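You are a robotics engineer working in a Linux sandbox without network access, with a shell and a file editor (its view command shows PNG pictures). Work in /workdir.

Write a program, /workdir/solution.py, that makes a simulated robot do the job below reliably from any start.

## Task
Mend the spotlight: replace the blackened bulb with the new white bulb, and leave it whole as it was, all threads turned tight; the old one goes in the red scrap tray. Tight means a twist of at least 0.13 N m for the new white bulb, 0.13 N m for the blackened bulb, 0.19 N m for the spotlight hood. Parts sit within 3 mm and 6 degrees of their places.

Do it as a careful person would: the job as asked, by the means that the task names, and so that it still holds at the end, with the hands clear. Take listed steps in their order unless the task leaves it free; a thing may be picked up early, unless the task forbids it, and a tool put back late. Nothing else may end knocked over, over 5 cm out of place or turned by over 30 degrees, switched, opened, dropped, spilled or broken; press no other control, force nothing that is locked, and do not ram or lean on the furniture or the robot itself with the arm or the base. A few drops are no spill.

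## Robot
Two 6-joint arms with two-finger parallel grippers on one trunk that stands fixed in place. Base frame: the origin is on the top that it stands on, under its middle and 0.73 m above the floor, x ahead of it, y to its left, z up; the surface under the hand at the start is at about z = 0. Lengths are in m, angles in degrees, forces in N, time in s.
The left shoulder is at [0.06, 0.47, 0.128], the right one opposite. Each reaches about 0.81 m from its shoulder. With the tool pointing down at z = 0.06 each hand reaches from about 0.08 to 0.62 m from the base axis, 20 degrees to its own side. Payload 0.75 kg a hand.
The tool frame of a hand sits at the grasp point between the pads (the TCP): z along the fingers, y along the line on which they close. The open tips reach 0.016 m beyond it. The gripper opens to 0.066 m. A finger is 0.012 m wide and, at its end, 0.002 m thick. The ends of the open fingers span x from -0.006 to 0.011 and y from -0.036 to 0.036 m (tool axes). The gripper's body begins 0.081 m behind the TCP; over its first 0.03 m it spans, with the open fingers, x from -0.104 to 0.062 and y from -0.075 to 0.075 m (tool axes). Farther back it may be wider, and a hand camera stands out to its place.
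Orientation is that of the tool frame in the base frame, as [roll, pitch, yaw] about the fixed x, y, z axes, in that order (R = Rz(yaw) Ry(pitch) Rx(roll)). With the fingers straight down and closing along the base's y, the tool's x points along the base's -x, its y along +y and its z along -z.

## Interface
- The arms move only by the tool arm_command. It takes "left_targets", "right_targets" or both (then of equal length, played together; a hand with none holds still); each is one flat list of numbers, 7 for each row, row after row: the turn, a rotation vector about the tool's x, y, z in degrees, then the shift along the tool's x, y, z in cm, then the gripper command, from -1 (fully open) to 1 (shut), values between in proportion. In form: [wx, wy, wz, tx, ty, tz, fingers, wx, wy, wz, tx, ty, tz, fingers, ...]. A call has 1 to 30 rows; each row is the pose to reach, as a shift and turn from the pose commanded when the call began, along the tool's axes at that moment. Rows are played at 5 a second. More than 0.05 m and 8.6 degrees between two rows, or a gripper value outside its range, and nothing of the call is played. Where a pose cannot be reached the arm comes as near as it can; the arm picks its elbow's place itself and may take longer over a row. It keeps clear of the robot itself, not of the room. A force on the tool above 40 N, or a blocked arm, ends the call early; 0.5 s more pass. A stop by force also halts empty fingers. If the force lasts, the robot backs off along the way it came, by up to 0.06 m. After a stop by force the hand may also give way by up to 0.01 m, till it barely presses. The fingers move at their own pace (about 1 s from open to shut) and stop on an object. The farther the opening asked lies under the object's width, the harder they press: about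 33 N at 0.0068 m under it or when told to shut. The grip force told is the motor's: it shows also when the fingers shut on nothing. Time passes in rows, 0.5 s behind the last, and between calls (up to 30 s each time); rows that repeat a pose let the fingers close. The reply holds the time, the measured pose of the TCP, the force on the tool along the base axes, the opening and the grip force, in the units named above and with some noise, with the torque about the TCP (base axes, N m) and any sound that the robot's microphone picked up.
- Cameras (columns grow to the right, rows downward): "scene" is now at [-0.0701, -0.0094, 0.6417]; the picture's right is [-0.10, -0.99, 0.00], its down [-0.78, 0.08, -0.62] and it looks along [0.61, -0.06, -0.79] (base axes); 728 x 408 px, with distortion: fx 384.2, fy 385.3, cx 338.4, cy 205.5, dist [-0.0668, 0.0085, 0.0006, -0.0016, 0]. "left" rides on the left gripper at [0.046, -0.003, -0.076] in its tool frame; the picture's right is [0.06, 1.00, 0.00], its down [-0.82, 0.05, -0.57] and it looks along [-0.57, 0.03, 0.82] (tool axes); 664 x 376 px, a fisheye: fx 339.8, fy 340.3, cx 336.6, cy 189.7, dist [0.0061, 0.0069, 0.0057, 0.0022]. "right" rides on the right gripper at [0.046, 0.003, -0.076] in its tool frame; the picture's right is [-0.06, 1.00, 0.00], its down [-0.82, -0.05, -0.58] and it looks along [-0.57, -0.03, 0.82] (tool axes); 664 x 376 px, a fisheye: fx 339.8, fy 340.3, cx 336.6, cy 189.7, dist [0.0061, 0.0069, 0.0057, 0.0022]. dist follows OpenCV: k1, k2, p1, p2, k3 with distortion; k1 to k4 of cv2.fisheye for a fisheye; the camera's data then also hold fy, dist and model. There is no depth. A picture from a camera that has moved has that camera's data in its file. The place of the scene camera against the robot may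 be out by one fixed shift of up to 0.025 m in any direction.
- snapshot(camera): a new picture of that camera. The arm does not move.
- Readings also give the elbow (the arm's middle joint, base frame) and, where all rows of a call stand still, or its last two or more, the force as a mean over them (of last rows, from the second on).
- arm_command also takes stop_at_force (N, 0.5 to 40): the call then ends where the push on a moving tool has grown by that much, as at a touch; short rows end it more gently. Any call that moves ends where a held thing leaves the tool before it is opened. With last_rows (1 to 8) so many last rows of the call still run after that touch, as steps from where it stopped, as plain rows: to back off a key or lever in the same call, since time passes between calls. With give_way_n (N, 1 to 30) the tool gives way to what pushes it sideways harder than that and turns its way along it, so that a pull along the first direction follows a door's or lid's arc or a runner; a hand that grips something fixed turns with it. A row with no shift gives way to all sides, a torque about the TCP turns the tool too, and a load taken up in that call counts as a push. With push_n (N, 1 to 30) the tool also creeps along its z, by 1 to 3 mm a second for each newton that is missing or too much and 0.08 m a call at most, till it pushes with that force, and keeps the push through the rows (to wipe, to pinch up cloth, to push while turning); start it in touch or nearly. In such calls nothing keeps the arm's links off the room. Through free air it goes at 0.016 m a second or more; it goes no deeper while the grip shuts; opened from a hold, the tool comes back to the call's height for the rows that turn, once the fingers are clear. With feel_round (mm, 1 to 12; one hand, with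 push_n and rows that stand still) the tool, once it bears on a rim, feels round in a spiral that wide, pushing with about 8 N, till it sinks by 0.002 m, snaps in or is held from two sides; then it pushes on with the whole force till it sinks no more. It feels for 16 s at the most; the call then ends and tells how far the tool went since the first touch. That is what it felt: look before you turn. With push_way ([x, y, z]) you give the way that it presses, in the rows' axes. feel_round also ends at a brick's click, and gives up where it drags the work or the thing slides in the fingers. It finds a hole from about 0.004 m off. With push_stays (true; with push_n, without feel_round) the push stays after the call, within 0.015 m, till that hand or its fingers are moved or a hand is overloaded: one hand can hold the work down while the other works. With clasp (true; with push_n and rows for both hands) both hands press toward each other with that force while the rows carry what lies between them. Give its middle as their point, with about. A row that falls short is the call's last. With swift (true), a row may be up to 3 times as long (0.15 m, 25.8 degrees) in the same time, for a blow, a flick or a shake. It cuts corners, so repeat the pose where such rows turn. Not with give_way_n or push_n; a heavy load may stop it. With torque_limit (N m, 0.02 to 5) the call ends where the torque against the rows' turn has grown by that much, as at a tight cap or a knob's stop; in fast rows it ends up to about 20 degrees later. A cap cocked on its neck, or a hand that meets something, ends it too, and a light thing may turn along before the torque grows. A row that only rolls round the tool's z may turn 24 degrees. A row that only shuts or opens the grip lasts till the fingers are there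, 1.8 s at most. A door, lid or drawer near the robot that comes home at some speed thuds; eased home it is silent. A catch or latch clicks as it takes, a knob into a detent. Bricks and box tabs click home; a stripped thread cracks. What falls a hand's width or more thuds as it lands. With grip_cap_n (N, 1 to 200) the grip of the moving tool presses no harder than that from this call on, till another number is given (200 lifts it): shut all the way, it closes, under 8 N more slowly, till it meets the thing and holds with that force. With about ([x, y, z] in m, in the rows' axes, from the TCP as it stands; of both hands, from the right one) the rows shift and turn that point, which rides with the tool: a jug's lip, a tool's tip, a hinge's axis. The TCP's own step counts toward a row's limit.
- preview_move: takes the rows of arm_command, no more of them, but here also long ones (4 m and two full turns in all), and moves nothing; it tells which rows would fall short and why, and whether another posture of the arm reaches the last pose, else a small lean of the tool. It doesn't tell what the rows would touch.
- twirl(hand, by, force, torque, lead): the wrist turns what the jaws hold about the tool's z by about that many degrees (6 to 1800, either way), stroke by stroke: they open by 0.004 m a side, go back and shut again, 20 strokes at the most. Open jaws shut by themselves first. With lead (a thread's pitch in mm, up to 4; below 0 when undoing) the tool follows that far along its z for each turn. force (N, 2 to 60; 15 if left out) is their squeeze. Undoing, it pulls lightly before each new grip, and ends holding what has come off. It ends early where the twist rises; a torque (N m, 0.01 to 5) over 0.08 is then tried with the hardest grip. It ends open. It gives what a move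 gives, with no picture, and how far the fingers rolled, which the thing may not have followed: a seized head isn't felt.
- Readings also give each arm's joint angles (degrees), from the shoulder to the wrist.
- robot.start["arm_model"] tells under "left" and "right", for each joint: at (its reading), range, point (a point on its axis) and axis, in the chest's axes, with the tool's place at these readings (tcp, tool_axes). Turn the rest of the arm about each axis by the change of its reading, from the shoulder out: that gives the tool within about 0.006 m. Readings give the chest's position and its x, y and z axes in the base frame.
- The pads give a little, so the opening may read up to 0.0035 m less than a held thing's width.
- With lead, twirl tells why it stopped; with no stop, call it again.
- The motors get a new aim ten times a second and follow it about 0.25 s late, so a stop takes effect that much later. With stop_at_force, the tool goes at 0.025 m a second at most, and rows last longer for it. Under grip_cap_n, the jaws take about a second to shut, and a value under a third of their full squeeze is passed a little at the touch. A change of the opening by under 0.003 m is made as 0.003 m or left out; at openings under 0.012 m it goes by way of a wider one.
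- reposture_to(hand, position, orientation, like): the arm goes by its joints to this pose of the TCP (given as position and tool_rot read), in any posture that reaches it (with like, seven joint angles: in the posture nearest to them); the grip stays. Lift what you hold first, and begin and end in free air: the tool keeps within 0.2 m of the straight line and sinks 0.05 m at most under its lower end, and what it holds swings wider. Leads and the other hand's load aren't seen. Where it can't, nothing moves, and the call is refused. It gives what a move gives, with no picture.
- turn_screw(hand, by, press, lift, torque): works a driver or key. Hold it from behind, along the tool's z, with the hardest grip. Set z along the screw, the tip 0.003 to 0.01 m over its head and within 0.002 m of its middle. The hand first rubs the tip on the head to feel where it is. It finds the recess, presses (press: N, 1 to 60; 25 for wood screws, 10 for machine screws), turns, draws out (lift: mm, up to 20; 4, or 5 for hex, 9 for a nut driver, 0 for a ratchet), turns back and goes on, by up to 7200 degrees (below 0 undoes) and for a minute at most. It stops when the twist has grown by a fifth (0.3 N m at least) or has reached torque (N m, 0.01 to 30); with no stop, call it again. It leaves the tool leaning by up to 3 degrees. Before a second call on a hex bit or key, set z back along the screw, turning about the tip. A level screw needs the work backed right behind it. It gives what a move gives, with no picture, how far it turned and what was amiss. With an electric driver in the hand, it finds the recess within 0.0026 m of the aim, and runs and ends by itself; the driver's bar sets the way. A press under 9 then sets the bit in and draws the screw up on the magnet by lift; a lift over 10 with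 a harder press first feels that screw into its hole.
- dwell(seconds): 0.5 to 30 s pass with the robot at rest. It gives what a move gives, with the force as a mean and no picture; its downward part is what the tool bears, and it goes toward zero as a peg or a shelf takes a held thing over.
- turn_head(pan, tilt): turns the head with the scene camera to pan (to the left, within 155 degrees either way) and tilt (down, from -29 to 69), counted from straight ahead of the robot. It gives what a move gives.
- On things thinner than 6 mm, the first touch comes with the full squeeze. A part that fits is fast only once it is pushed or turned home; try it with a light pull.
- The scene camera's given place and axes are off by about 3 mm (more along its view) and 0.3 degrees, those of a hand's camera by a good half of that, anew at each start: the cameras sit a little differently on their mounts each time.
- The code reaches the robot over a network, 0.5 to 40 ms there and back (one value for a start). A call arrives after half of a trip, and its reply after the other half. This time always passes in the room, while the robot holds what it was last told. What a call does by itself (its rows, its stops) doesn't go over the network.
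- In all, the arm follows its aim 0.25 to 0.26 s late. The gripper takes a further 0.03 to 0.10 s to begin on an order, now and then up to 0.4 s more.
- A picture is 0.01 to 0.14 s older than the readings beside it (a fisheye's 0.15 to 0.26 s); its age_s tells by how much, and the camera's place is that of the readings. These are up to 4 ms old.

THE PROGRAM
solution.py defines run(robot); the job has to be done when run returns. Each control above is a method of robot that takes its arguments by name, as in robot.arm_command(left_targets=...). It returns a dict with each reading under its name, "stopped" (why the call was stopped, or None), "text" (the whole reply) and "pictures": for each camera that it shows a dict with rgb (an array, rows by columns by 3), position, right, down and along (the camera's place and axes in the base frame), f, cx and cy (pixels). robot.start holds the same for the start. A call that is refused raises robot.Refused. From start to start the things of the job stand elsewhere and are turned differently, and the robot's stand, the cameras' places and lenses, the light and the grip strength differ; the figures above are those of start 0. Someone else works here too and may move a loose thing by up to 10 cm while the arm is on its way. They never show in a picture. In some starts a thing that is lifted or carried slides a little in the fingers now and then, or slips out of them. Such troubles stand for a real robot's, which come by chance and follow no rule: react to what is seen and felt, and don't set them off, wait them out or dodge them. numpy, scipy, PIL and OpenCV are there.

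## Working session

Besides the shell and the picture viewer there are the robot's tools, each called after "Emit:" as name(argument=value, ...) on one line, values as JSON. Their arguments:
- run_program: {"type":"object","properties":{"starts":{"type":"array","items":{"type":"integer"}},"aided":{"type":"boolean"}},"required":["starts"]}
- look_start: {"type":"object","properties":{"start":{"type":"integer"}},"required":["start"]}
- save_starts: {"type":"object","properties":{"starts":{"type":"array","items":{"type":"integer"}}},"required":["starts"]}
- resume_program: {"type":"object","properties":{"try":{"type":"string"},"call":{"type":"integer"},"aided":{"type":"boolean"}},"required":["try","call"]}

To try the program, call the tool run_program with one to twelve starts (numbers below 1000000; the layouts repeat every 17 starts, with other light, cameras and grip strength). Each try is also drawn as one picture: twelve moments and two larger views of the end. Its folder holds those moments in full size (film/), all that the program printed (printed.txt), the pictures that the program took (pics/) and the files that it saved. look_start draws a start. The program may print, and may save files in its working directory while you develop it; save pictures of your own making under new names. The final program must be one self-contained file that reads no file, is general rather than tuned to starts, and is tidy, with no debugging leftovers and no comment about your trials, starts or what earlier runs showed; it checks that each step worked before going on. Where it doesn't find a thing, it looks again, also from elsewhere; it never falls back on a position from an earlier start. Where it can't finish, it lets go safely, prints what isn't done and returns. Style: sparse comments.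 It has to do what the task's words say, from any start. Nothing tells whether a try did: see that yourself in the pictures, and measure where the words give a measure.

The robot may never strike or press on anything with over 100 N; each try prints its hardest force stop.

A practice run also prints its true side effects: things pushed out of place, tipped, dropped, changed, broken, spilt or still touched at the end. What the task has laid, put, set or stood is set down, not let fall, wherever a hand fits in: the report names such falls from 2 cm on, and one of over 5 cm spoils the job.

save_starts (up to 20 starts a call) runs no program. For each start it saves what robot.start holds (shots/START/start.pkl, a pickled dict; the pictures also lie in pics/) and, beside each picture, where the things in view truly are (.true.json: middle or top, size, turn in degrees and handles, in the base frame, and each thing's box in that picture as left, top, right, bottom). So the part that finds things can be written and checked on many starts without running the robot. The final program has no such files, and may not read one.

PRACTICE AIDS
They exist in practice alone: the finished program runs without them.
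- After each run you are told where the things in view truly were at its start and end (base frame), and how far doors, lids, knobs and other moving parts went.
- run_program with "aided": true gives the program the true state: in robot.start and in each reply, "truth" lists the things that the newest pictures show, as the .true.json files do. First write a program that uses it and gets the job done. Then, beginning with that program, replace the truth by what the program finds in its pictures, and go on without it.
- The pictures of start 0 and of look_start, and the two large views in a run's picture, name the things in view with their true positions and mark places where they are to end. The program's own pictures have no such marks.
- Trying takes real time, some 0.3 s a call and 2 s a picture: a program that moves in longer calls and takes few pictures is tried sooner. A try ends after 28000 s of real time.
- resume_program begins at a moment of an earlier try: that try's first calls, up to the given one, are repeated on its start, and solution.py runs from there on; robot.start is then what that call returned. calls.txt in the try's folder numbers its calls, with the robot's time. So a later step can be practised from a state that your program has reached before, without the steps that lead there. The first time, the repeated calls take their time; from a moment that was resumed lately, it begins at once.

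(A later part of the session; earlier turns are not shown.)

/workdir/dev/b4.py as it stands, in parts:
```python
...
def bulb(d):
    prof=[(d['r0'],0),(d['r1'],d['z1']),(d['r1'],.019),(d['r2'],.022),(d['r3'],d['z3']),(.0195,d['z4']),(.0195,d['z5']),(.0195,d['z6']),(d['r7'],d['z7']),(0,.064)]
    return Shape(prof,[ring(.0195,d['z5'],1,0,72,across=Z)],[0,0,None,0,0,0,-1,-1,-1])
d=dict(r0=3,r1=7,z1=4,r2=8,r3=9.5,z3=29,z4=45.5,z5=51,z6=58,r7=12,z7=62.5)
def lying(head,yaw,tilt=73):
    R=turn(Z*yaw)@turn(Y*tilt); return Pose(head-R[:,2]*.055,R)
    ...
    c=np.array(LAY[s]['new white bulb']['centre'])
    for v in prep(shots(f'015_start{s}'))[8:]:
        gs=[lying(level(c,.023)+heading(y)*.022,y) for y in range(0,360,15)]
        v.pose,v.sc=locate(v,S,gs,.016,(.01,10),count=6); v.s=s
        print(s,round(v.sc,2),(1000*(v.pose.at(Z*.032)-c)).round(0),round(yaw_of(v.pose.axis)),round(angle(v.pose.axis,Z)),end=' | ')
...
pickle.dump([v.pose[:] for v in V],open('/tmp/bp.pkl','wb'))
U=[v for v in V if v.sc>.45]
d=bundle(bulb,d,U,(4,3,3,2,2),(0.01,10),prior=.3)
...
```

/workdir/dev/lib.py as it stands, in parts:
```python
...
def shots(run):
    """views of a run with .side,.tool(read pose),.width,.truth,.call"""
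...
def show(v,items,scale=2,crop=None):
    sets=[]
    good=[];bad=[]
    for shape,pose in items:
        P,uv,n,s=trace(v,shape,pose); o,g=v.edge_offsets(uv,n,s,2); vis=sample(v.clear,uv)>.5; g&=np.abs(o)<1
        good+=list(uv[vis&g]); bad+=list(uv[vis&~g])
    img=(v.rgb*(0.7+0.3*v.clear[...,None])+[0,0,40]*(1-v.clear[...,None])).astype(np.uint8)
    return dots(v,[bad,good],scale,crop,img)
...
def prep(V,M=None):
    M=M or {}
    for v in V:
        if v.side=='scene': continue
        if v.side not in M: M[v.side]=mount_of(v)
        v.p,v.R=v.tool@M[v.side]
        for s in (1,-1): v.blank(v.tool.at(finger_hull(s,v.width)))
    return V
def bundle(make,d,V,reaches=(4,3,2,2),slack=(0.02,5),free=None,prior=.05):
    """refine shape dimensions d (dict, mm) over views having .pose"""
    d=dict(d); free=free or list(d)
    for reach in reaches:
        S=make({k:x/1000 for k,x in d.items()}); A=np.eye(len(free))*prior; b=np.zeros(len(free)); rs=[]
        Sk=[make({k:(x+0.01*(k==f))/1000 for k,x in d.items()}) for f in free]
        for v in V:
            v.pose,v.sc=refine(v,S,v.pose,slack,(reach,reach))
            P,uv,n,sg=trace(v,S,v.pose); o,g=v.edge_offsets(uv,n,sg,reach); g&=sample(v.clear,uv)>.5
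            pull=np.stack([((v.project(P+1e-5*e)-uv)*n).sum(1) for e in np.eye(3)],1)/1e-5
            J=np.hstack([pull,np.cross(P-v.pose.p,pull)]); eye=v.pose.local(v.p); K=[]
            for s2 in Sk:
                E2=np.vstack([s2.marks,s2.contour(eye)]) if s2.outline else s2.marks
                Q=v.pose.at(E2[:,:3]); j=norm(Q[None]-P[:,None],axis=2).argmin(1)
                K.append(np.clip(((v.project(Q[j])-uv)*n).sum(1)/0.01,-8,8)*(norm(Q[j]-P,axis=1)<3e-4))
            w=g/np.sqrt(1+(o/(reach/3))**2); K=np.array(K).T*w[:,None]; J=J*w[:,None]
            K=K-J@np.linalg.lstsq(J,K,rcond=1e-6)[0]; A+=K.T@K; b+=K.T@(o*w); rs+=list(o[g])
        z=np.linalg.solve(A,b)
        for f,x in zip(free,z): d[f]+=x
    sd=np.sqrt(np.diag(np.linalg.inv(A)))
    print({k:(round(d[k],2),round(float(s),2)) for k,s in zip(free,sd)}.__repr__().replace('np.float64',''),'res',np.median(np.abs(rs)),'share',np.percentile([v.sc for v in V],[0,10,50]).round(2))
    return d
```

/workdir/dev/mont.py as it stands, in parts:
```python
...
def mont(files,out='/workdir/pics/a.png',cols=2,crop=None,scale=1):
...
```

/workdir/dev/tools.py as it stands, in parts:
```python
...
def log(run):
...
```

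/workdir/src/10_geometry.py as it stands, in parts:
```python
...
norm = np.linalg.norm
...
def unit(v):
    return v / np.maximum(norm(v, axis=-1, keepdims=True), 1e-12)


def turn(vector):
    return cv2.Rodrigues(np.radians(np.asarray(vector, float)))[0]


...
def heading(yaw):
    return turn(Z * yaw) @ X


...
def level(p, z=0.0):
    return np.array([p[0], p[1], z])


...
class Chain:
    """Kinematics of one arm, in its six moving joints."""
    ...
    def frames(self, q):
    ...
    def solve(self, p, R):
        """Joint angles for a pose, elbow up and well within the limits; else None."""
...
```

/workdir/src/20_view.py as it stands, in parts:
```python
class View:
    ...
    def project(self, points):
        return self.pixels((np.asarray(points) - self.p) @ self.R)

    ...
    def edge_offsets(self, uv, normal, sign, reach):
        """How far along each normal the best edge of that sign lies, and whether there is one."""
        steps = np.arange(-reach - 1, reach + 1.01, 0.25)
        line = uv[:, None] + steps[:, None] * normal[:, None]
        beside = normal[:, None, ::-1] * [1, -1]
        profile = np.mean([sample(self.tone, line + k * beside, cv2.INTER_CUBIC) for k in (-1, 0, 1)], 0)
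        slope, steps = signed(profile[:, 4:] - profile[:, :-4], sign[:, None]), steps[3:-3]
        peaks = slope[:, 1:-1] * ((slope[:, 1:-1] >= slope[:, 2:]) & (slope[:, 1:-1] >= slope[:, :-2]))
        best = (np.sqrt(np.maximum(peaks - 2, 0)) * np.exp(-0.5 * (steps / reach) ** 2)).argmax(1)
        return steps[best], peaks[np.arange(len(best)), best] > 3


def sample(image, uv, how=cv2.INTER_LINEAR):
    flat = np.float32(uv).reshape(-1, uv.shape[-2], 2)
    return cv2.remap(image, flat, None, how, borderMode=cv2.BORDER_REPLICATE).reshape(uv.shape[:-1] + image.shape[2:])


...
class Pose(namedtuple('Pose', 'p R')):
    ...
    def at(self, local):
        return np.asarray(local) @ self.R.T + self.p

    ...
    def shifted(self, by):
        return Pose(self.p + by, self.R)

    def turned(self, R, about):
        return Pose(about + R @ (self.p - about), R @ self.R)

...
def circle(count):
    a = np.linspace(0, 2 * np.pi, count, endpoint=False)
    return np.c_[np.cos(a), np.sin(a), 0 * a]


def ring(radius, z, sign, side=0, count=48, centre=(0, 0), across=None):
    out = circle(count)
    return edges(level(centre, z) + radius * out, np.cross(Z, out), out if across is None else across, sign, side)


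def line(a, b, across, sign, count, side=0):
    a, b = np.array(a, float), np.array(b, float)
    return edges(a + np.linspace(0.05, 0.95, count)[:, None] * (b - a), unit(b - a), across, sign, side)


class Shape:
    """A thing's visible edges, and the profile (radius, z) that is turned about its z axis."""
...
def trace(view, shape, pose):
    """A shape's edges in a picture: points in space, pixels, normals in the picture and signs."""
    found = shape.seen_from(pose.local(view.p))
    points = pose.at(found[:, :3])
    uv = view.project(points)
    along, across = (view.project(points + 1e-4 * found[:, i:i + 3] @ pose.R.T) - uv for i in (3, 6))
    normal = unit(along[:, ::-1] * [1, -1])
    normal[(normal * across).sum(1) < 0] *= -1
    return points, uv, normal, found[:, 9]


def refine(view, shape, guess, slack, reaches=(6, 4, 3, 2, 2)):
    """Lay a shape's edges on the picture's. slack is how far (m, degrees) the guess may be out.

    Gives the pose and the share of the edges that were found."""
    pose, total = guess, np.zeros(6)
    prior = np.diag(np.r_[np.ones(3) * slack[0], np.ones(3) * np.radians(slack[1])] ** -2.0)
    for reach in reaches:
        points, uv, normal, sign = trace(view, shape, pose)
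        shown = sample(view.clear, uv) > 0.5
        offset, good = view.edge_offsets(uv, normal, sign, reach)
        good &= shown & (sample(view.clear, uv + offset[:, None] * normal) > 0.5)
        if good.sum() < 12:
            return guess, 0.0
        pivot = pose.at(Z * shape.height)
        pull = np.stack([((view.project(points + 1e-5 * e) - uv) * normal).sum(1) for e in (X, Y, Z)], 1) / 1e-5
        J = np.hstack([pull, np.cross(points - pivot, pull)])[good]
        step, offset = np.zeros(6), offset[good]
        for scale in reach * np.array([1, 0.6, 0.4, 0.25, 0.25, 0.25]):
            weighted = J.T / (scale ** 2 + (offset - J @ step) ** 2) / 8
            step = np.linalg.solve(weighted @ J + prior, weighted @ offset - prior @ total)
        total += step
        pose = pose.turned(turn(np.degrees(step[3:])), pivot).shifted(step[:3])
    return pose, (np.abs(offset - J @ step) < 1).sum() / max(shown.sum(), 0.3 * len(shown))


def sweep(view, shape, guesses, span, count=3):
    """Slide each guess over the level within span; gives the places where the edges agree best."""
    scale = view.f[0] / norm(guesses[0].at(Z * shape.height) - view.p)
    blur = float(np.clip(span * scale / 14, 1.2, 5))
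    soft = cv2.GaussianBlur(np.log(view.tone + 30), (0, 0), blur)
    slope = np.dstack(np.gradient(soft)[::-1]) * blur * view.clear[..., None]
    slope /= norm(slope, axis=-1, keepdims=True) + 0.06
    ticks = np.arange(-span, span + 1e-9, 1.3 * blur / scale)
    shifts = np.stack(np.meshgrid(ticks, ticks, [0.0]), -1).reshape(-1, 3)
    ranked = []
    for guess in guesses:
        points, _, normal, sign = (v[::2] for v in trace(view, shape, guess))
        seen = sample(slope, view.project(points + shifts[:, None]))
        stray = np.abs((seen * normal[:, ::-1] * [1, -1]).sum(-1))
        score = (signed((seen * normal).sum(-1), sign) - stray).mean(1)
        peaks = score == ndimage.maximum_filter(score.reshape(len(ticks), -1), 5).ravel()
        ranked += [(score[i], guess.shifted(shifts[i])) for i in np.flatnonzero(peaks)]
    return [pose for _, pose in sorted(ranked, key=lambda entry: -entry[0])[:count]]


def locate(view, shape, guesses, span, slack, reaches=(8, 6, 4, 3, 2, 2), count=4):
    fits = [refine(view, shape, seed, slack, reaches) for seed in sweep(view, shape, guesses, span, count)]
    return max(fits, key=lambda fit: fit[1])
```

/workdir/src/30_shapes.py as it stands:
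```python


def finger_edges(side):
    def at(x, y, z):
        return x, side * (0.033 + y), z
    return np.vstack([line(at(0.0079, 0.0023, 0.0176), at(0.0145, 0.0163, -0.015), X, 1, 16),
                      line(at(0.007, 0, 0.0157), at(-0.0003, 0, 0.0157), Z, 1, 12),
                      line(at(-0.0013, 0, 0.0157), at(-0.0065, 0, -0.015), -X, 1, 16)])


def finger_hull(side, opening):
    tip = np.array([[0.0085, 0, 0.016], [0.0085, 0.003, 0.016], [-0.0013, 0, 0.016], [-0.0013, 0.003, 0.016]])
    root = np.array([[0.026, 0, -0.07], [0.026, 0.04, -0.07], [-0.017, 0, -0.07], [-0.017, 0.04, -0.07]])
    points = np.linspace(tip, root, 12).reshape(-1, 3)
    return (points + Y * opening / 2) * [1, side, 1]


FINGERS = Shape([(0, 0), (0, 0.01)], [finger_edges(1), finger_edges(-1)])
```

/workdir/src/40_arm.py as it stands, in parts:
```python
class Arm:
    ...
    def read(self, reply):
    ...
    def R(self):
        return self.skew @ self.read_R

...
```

View /workdir/pics/a.png

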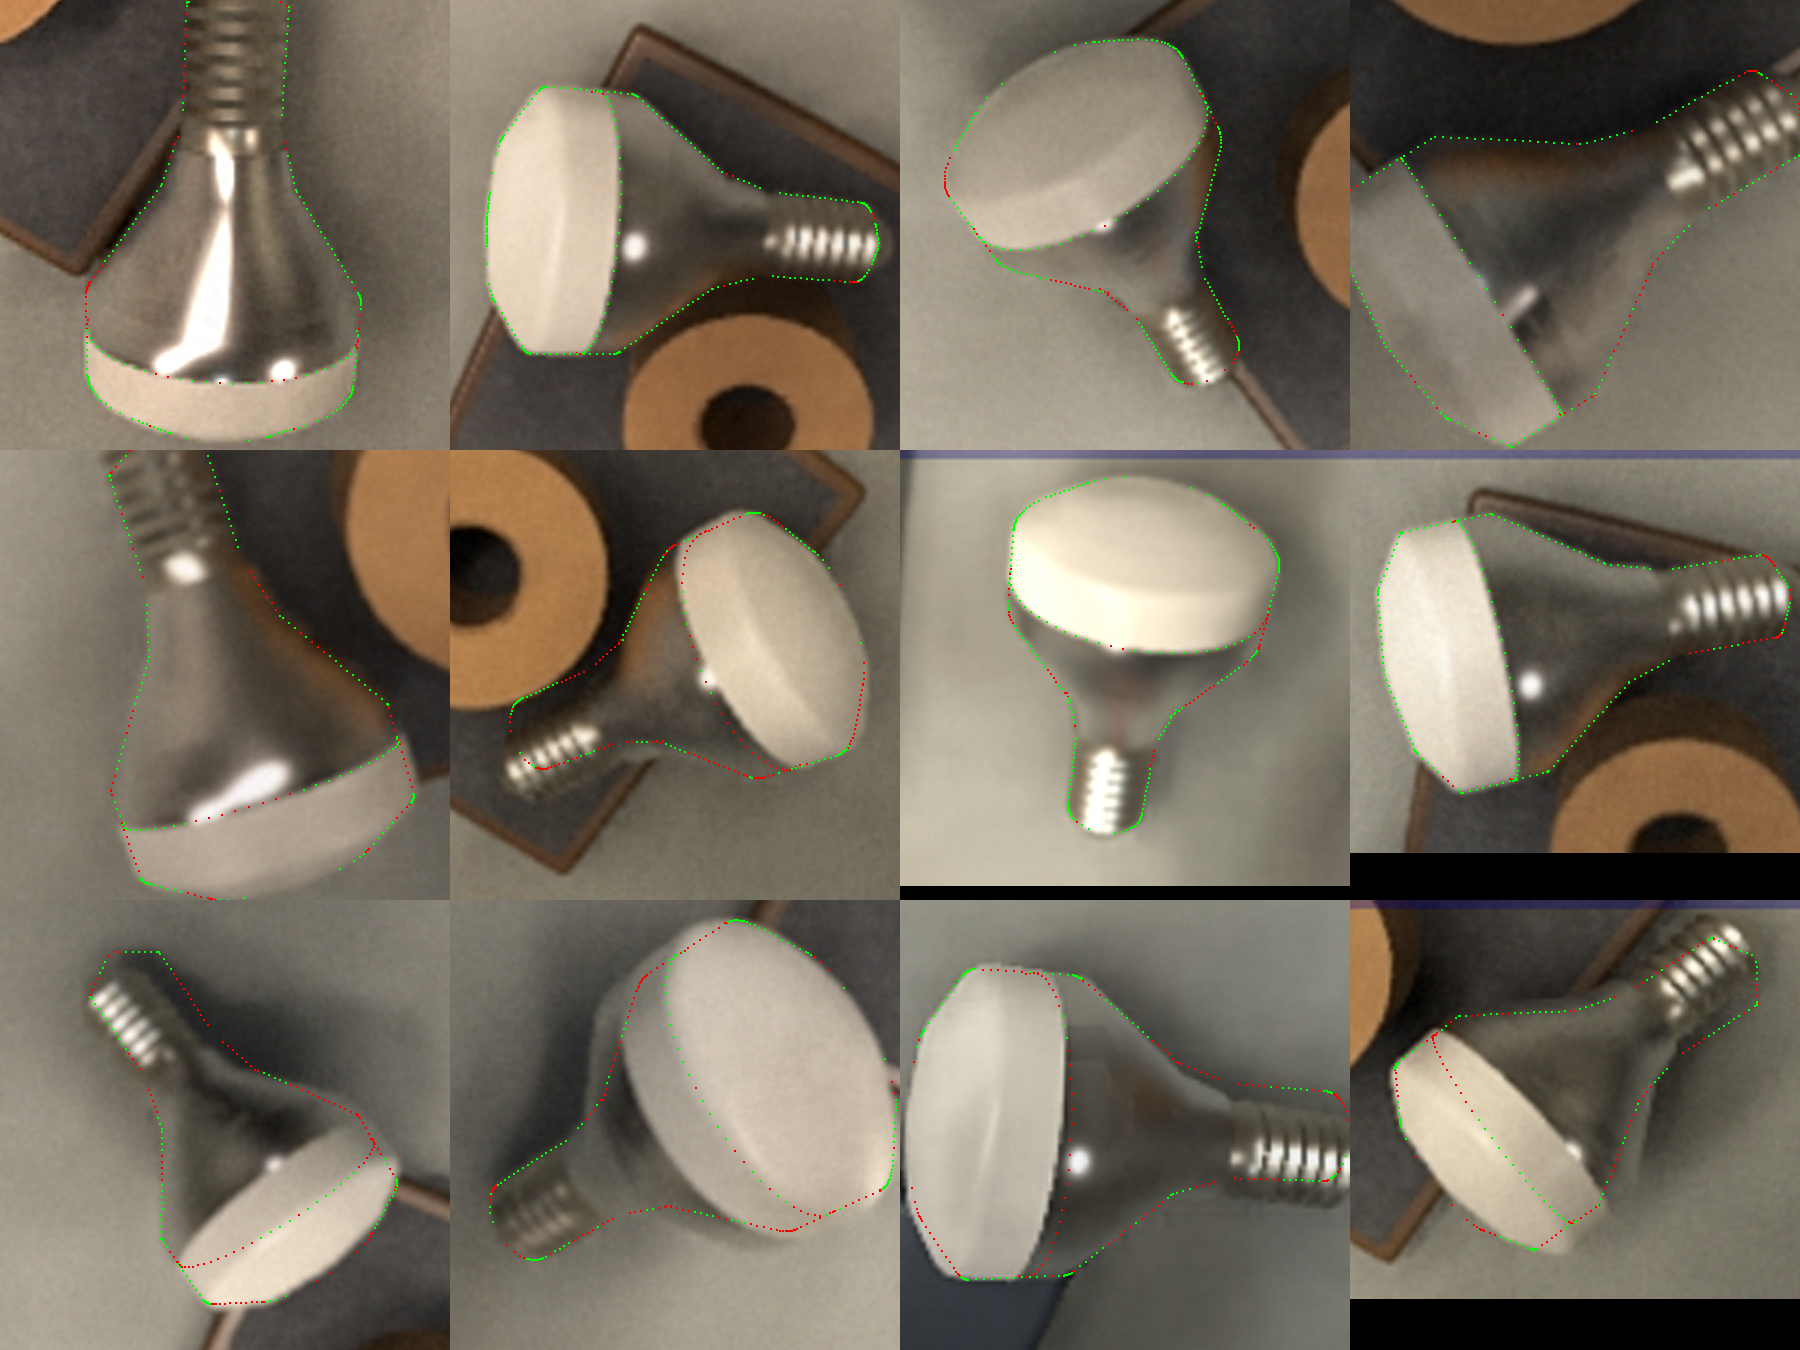

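```bash
cd /workdir && python3 - <<'E'
p='src/20_view.py'; s=open(p).read()
s=s.replace('''"""How far along each normal the best edge of that sign lies, and whether there is one."""''','''"""How far along each normal the best edge of that sign lies, and how clear it is (0 to 1)."""''')
s=s.replace('''        best = (np.sqrt(np.maximum(peaks - 2, 0)) * np.exp(-0.5 * (steps / reach) ** 2)).argmax(1)
        return steps[best], peaks[np.arange(len(best)), best] > 3''','''        peaks = np.maximum(peaks - 1.5, 0)
        best = (np.sqrt(peaks) * np.exp(-0.5 * (steps / reach) ** 2)).argmax(1)
        strength = peaks[np.arange(len(best)), best]
        return steps[best], strength / np.hypot(strength, 3)''')
s=s.replace('''    points = pose.at(found[:, :3])
    uv = view.project(points)
''','''    cells = np.round(view.project(pose.at(found[:, :3])) / 2.5) @ [1, 4096]
    found = found[np.sort(np.unique(cells, return_index=True)[1])]
    points = pose.at(found[:, :3])
    uv = view.project(points)
''')
a=s.index('        offset, good = view.edge'); b=s.index('def sweep(')
s=s[:a]+'''        if shown.sum() < 12:
            return guess, 0.0
        offset, clarity = view.edge_offsets(uv, normal, sign, reach)
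        clarity *= shown & (sample(view.clear, uv + offset[:, None] * normal) > 0.5)
        pivot = pose.at(Z * shape.height)
        pull = np.stack([((view.project(points + 1e-5 * e) - uv) * normal).sum(1) for e in (X, Y, Z)], 1) / 1e-5
        J, step = np.hstack([pull, np.cross(points - pivot, pull)]), np.zeros(6)
        for scale in reach * np.array([1, 0.6, 0.4, 0.25, 0.25, 0.25]):
            weighted = J.T * clarity / (scale ** 2 + (offset - J @ step) ** 2) / 8
            step = np.linalg.solve(weighted @ J + prior, weighted @ offset - prior @ total)
        total += step
        pose = pose.turned(turn(np.degrees(step[3:])), pivot).shifted(step[:3])
    return pose, clarity @ np.exp(-0.5 * (offset - J @ step) ** 2) / max(shown.sum(), 0.3 * len(shown))


def polish(view, shape, fit, slack, rounds=3):
    """Try the fit again from poses around it, to get off a wrong edge."""
    for _ in range(rounds):
        pose, score = fit
        top = pose.at(Z * shape.height)
        seeds = [pose.turned(turn(8 * way), top) for way in pose.at(circle(6)) - pose.p]
        seeds += [pose.shifted(k * way) for k in (-1, 1) for way in (0.06 * (top - view.p), 0.003 * pose.axis)]
        fit = max([fit] + [refine(view, shape, seed, slack) for seed in seeds], key=lambda entry: entry[1])
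        if fit[1] < score + 0.02:
            break
    return fit


'''+s[b:]
s=s.replace("Gives the pose and the share of the edges that were found.","Gives the pose and how well the edges agree (0 to 1).")
open(p,'w').write(s)
p='dev/lib.py'; s=open(p).read()
s=s.replace("g&=np.abs(o)<1","g=(g>.4)&(np.abs(o)<1)").replace("g&=sample(v.clear,uv)>.5","g=g*(sample(v.clear,uv)>.5)").replace("list(o[g])","list(o[g>.4])")
open(p,'w').write(s)
p='dev/b4.py'; s=open(p).read()
s=s.replace("d=dict(r0=3,r1=7,z1=4,r2=8,r3=9.5,z3=29,z4=45.5,z5=51,z6=58,r7=12,z7=62.5)","d=dict(z0=1,r1=6.6,z1=4,r2=7.1,r3=9.1,z3=29,z4=44.6,z5=49.6,z6=57.2,r7=12.2,z7=62.1)")
s=s.replace("(d['r0'],0)","(.003,d['z0'])").replace("1,0,72,across=Z","1,0,120,across=Z")
s=s.replace("[lying(level(c,.023)+heading(y)*.022,y) for y in range(0,360,15)]","[lying(level(c,z)+heading(y)*.022,y) for y in range(0,360,15) for z in (.018,.03)]")
s=s.replace("v.pose,v.sc=locate(v,S,gs,.016,(.01,10),count=6)","v.pose,v.sc=polish(v,S,locate(v,S,gs,.016,(.01,10),count=6),(.01,10))")
s=s.replace("    for v in prep(shots(f'015_start{s}'))[8:]:\n","""    for v in prep(shots(f'015_start{s}'))[8:]:
        dR={1:[-2.6,-1.4,.4],3:[-.5,3.6,.6],8:[-3.2,-1.4,5.4],12:[-2,1.2,-2.3],14:[.1,2,-6.5],15:[2,4.5,-1]}.get(s,[0,0,0]); v.p,v.R=Pose(v.p,v.R).turned(turn(dR),v.tool.p)
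""").replace("v.sc>.45","v.sc>.4")
open(p,'w').write(s)
E
cd dev && time python3 b4.py
```

```text
1 0.79 [-6.  8.  0.] 138 84 | 1 0.78 [-5.  8. -1.] 137 84 | 1 0.74 [-6.  7. -1.] 137 84 | 1 0.69 [-5.  8.  2.] 137 84 | 84
3 0.75 [ 1.  5. -2.] 30 72 | 3 0.88 [ 2.  5. -0.] 30 73 | 3 0.83 [ 1.  6. -1.] 30 73 | 3 0.75 [ 0.  5. -1.] 31 73 | 73
4 0.75 [ 0.  3. -0.] -94 72 | 4 0.76 [0. 3. 0.] -94 72 | 4 0.79 [-0.  3. -0.] -93 72 | 4 0.7 [ 0.  2. -0.] -94 73 | 73
7 0.73 [ 3. -1. -1.] 164 73 | 7 0.65 [-2. -1. -8.] 165 71 | 7 0.63 [-2. -0. -7.] 163 71 | 7 0.76 [ 0. -1. -3.] 164 73 | 73
8 0.81 [-4.  5. -4.] -101 73 | 8 0.67 [-3.  6. -0.] -100 73 | 8 0.62 [-4.  5.  1.] -101 73 | 8 0.79 [-4.  5.  0.] -101 73 | 73
9 0.79 [-1. -1.  2.] -104 72 | 9 0.8 [-2. -3.  1.] -105 72 | 73
11 0.73 [  5. -10.  -9.] 56 74 | 11 0.85 [ 6. -8. -0.] 56 74 | 11 0.83 [ 4. -8. -1.] 56 75 | 11 0.73 [ 3. -7. -1.] 56 75 | 73
12 0.78 [ 1. -1. -6.] 67 62 | 12 0.68 [ 2. -0.  1.] 66 63 | 12 0.7 [ 1.  1. -4.] 67 63 | 12 0.55 [ 2.  0. -6.] 62 74 | 62
14 0.76 [2. 4. 1.] 32 72 | 14 0.85 [ 0.  2. -3.] 32 73 | 14 0.81 [2. 3. 1.] 32 72 | 14 0.8 [ 1.  3. -2.] 32 72 | 73
15 0.8 [ 5. -4. -2.] 80 62 | 15 0.76 [ 4. -3. -2.] 81 63 | 15 0.75 [ 5. -2.  0.] 80 62 | 15 0.83 [ 4. -1. -1.] 80 63 | 62
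23.59562659263611
{'z0': ((3.52), 0.22), 'r1': ((6.6), 0.02), 'z1': ((4.41), 0.1), 'r2': ((6.76), 0.06), 'r3': ((9.09), 0.1), 'z3': ((29.68), 0.18), 'z4': ((44.65), 0.08), 'z5': ((49.62), 0.07), 'z6': ((57.57), 0.06), 'r7': ((12.21), 0.12), 'z7': ((62.19), 0.08)} res 0.25 share [0.55 0.65 0.77]
real	0m33.080s
user	0m32.889s
sys	0m0.200s
```

View /workdir/pics/a.png

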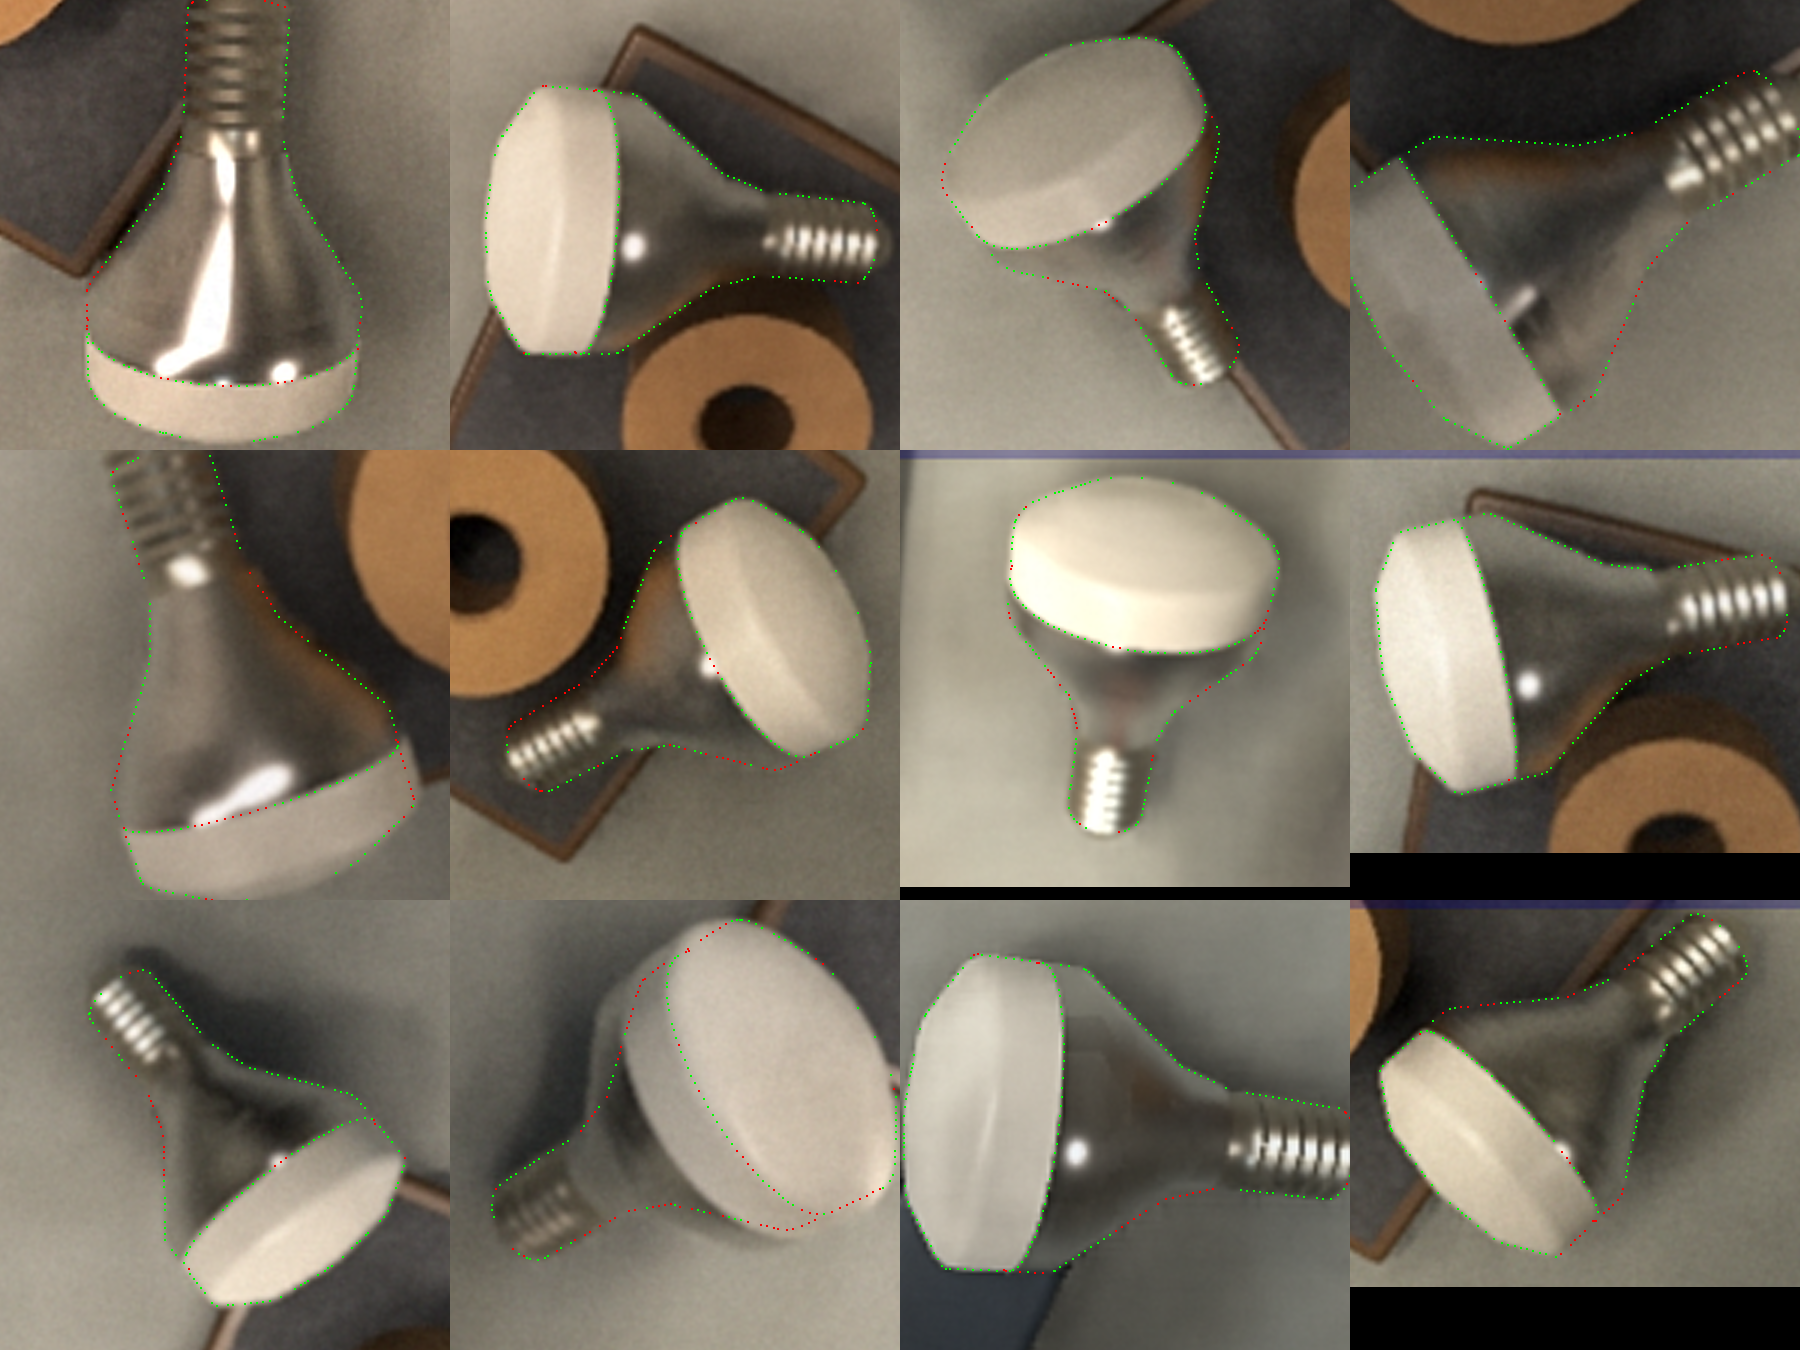

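```bash
cd /workdir && python3 - <<'E'
p='src/30_shapes.py'; s=open(p).read()
s=s[:s.index('FINGERS =')]+'''def rectangle(x0, x1, half, z, sign, side):
    corners = np.array([[x0, -half, z], [x1, -half, z], [x1, half, z], [x0, half, z], [x0, -half, z]])
    return np.vstack([line(a, b, np.cross(unit(b - a), Z) - 0.2 * Z, sign, 40, side)
                      for a, b in zip(corners, corners[1:])])


def hood_rings(z):
    return [ring(0.029, z + 0.051, 0), ring(0.02035, z + 0.051, 0), ring(0.0183, z + 0.0491, 0, -1),
            ring(0.029, z + 0.0403, 1, across=Z), ring(0.029, z + 0.0195, -1, across=Z)]


def lens_rings(z):
    return [ring(0.0165, z + 0.039, -1, 1), ring(0.0165, z + 0.0352, -1, -1)]


def bulb_shape(sign):
    """A bulb whose cap is brighter (1) or darker (-1) than what is around it."""
    profile = [(0.003, 0.002), (0.0066, 0.0044), (0.0066, 0.019), (0.0068, 0.022), (0.0091, 0.0297), (0.0195, 0.0447),
               (0.0195, 0.0496), (0.0195, 0.0576), (0.0122, 0.0622), (0, 0.064)]
    marks = [ring(0.0195, 0.0496, sign, count=120, across=Z), ring(0.0195, 0.0574, 0, count=40, across=Z)]
    return Shape(profile, marks, [None, 0, None, 0, 0, 0, -sign, -sign, -sign])


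NECK_TOP = 0.068
HOOD_SEAT, HOOD_PITCH = 0.060, 0.0015
BULB_SEAT, BULB_PITCH = 0.026, 0.00282
TURNS = 3

FINGERS = Shape([(0, 0), (0, 0.01)], [finger_edges(1), finger_edges(-1)])
PLATE = [rectangle(-0.0502, 0.14, 0.08, 0.009, 1, -1), rectangle(-0.0502, 0.14, 0.08, 0.009, -1, 1),
         ring(0.0363, 0.0237, 0, count=40, centre=(0.082, 0))]
WHOLE_LAMP = Shape([(0.029, 0.01), (0.029, 0.111)], PLATE + hood_rings(HOOD_SEAT) + lens_rings(NECK_TOP))
OPEN_LAMP = Shape([(0.029, 0.01), (0.029, 0.057), (0.025, 0.058), (0.025, NECK_TOP)],
                  PLATE + [ring(0.0291, 0.0572, 0), ring(0.0251, 0.0675, 0), ring(0.0215, 0.0678, 0)])
HOOD = Shape([(0.029, 0), (0.029, 0.051)], hood_rings(0))
LENS = Shape([(0.0245, 0), (0.0245, 0.039)],
             lens_rings(0) + [ring(0.0245, 0.039, 1, -1), ring(0.0245, 0.039, -1, 1), ring(0.0165, 0.039, 1, -1)])
NEW_BULB, OLD_BULB = bulb_shape(1), bulb_shape(-1)
HOLDER = Shape([(0.02, 0.008), (0.02, 0.03)], [ring(0.02, 0.03, -1), ring(0.0075, 0.03, 1, count=16)])
'''
open(p,'w').write(s)
p='src/20_view.py'; s=open(p).read()
s=s.replace("seeds = [pose.turned(turn(8 * way), top) for way in pose.at(circle(6)) - pose.p]","seeds = [pose.turned(turn(by * way), top) for by in (6, 13) for way in circle(5) @ pose.R.T]")
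open(p,'w').write(s)
E
cat > dev/b5.py <<'E'
from lib import *
out=[]
for s in (1,4,9,14):
    v=shots(f'015_start{s}')[2]
    xs=np.arange(.7,-.08,-.003); ys=np.arange(.65,-.65,-.003)
    G=np.stack(np.meshgrid(xs,ys,[0.],indexing='ij'),-1)[:,:,0]
    im=sample(v.rgb,v.project(G)); f=np.log(cv2.GaussianBlur(im.astype(np.float32),(0,0),1)+4)
    mid=(G[...,0]>.08)&(G[...,0]<.42)&(abs(G[...,1])<.33); f-=np.median(f[mid],0)
    lum=f.mean(2); g=np.hypot(*np.gradient(lum))
    a=np.clip(128+400*np.dstack([f[...,0]-f[...,1],0*lum,f[...,2]-f[...,1]]),0,255).astype(np.uint8)
    b=np.clip(np.dstack([g*3000]*3),0,255).astype(np.uint8)
    out+=[im,a,b,np.clip(128+200*np.dstack([lum]*3),0,255).astype(np.uint8)]
mont(out,cols=4)
E
cd dev && python3 b5.py
```

```text
(no output)
```

View /workdir/pics/a.png

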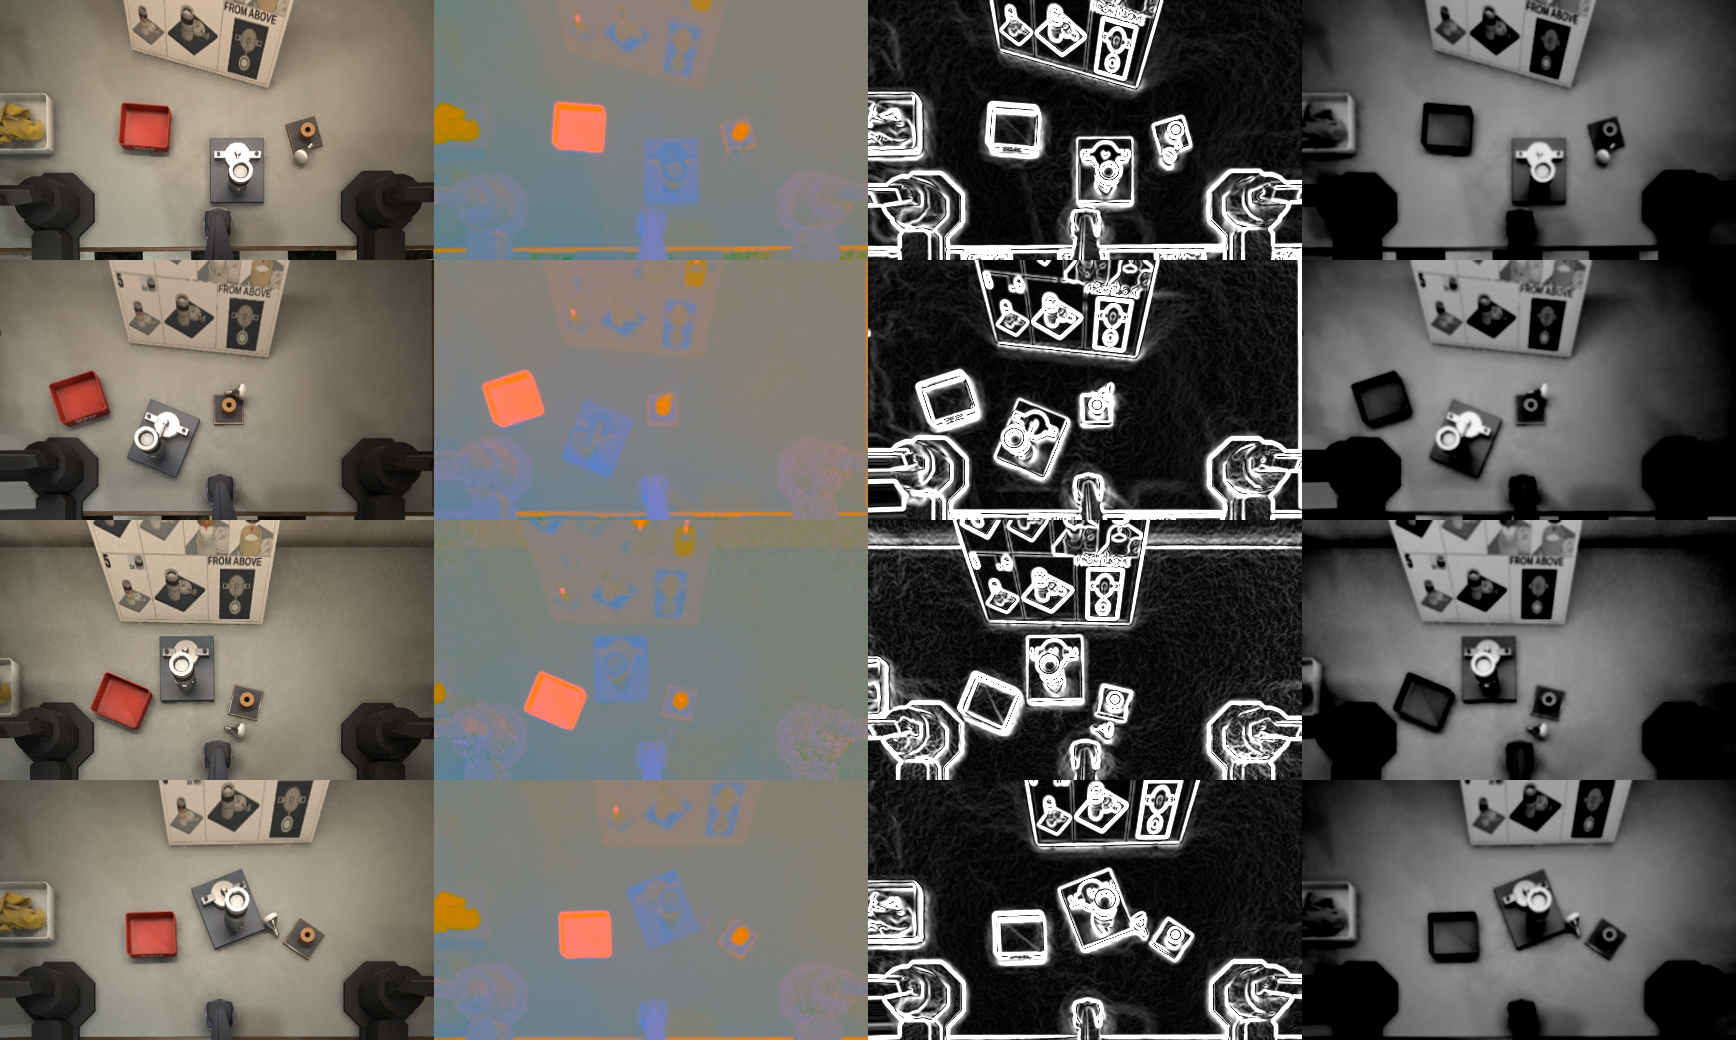

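```bash
cd /workdir && cat > dev/b6.py <<'E'
from lib import *
for s in (1,3,4,7,8,9,11,12,14,15):
    L=pickle.load(open(f'/workdir/runs/015_start{s}/log.pkl','rb'))
    N=[(k,r) for n,kw,r in L for t,k in r.get('notes',[]) if t=='move' and k['side']=='right' and 'out of reach' not in r['text']][1:]
    c=Chain(L[0][2]['arm_model']['right'],np.array([0,0,.128]))
    dq=np.array([k['q']-k['q0'] for k,r in N]); lag=np.array([k['aim']-k['q'] for k,r in N]); reach=np.array([norm((c.pose(k['q'])[0]-c.shoulder)[:2]) for k,r in N])
    tau=[]
    for k,r in N:
        p,R,pts,ax=c.frames(k['q']); J=np.hstack([np.cross(ax,p-pts),ax]); tau.append(J@np.r_[r['right_wrist_force'],r['right_wrist_torque']])
    tau=np.array(tau); o=[];o2=[];o3=[]
    for j in range(6):
        m=np.abs(dq[:,j])>.25
        if m.sum()<4: o.append(np.nan);o2.append(np.nan);o3.append(np.nan);continue
        A=np.c_[np.sign(dq[m,j]),reach[m]]; x=np.linalg.lstsq(A,lag[m,j],rcond=None)[0]; o.append(x[0]); o2.append(np.std(A@x-lag[m,j])); o3.append(np.mean(tau[m,j]*np.sign(dq[m,j])))
    print(s,np.round(o,2),np.round(o2,2),np.round(o3,2))
E
cd dev && python3 b6.py
```

```text
1 [0.14 0.5  0.31 0.1  0.03 0.19] [0.18 0.24 0.2  0.1  0.18 0.24] [ 0.   -0.21 -0.53  0.03  0.06 -0.  ]
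3 [0.05 0.72 0.32 0.05 0.14 0.08] [0.04 0.26 0.22 0.1  0.3  0.13] [ 0.01 -0.05 -0.84 -0.02  0.2   0.01]
4 [ nan 0.87 0.41 0.03 0.08 0.05] [ nan 0.17 0.36 0.03 0.31 0.17] [  nan -0.2  -0.79  0.01  0.13  0.  ]
7 [0.15 0.72 0.2  0.05 0.09 0.12] [0.11 0.13 0.27 0.16 0.13 0.18] [ 0.09 -0.09 -0.54 -0.01  0.14 -0.01]
8 [0.01 0.53 0.49 0.04 0.07 0.05] [0.33 0.18 0.38 0.02 0.29 0.28] [ 0.02 -0.08 -0.75  0.    0.1   0.  ]
9 [  nan  0.92  0.51  0.01 -0.09  0.53] [ nan 0.18 0.2  0.2  0.16 0.68] [  nan -0.25 -0.72  0.02  0.11 -0.01]
11 [ nan 0.62 0.26 0.01 0.07 0.12] [ nan 0.13 0.07 0.06 0.15 0.19] [  nan -0.08 -0.41  0.03  0.01  0.  ]
12 [0.08 0.39 0.29 0.05 0.15 0.09] [0.11 0.19 0.13 0.09 0.15 0.22] [-0.08 -0.11 -0.55 -0.   -0.04  0.  ]
14 [0.1  0.74 0.4  0.05 0.01 0.09] [0.09 0.17 0.32 0.08 0.24 0.17] [ 0.09 -0.16 -0.77 -0.03  0.15 -0.01]
15 [ 0.09  0.56  0.34 -0.01  0.08 -0.03] [0.14 0.26 0.26 0.03 0.24 0.27] [-0.07 -0.11 -0.76  0.05  0.22 -0.  ]
```

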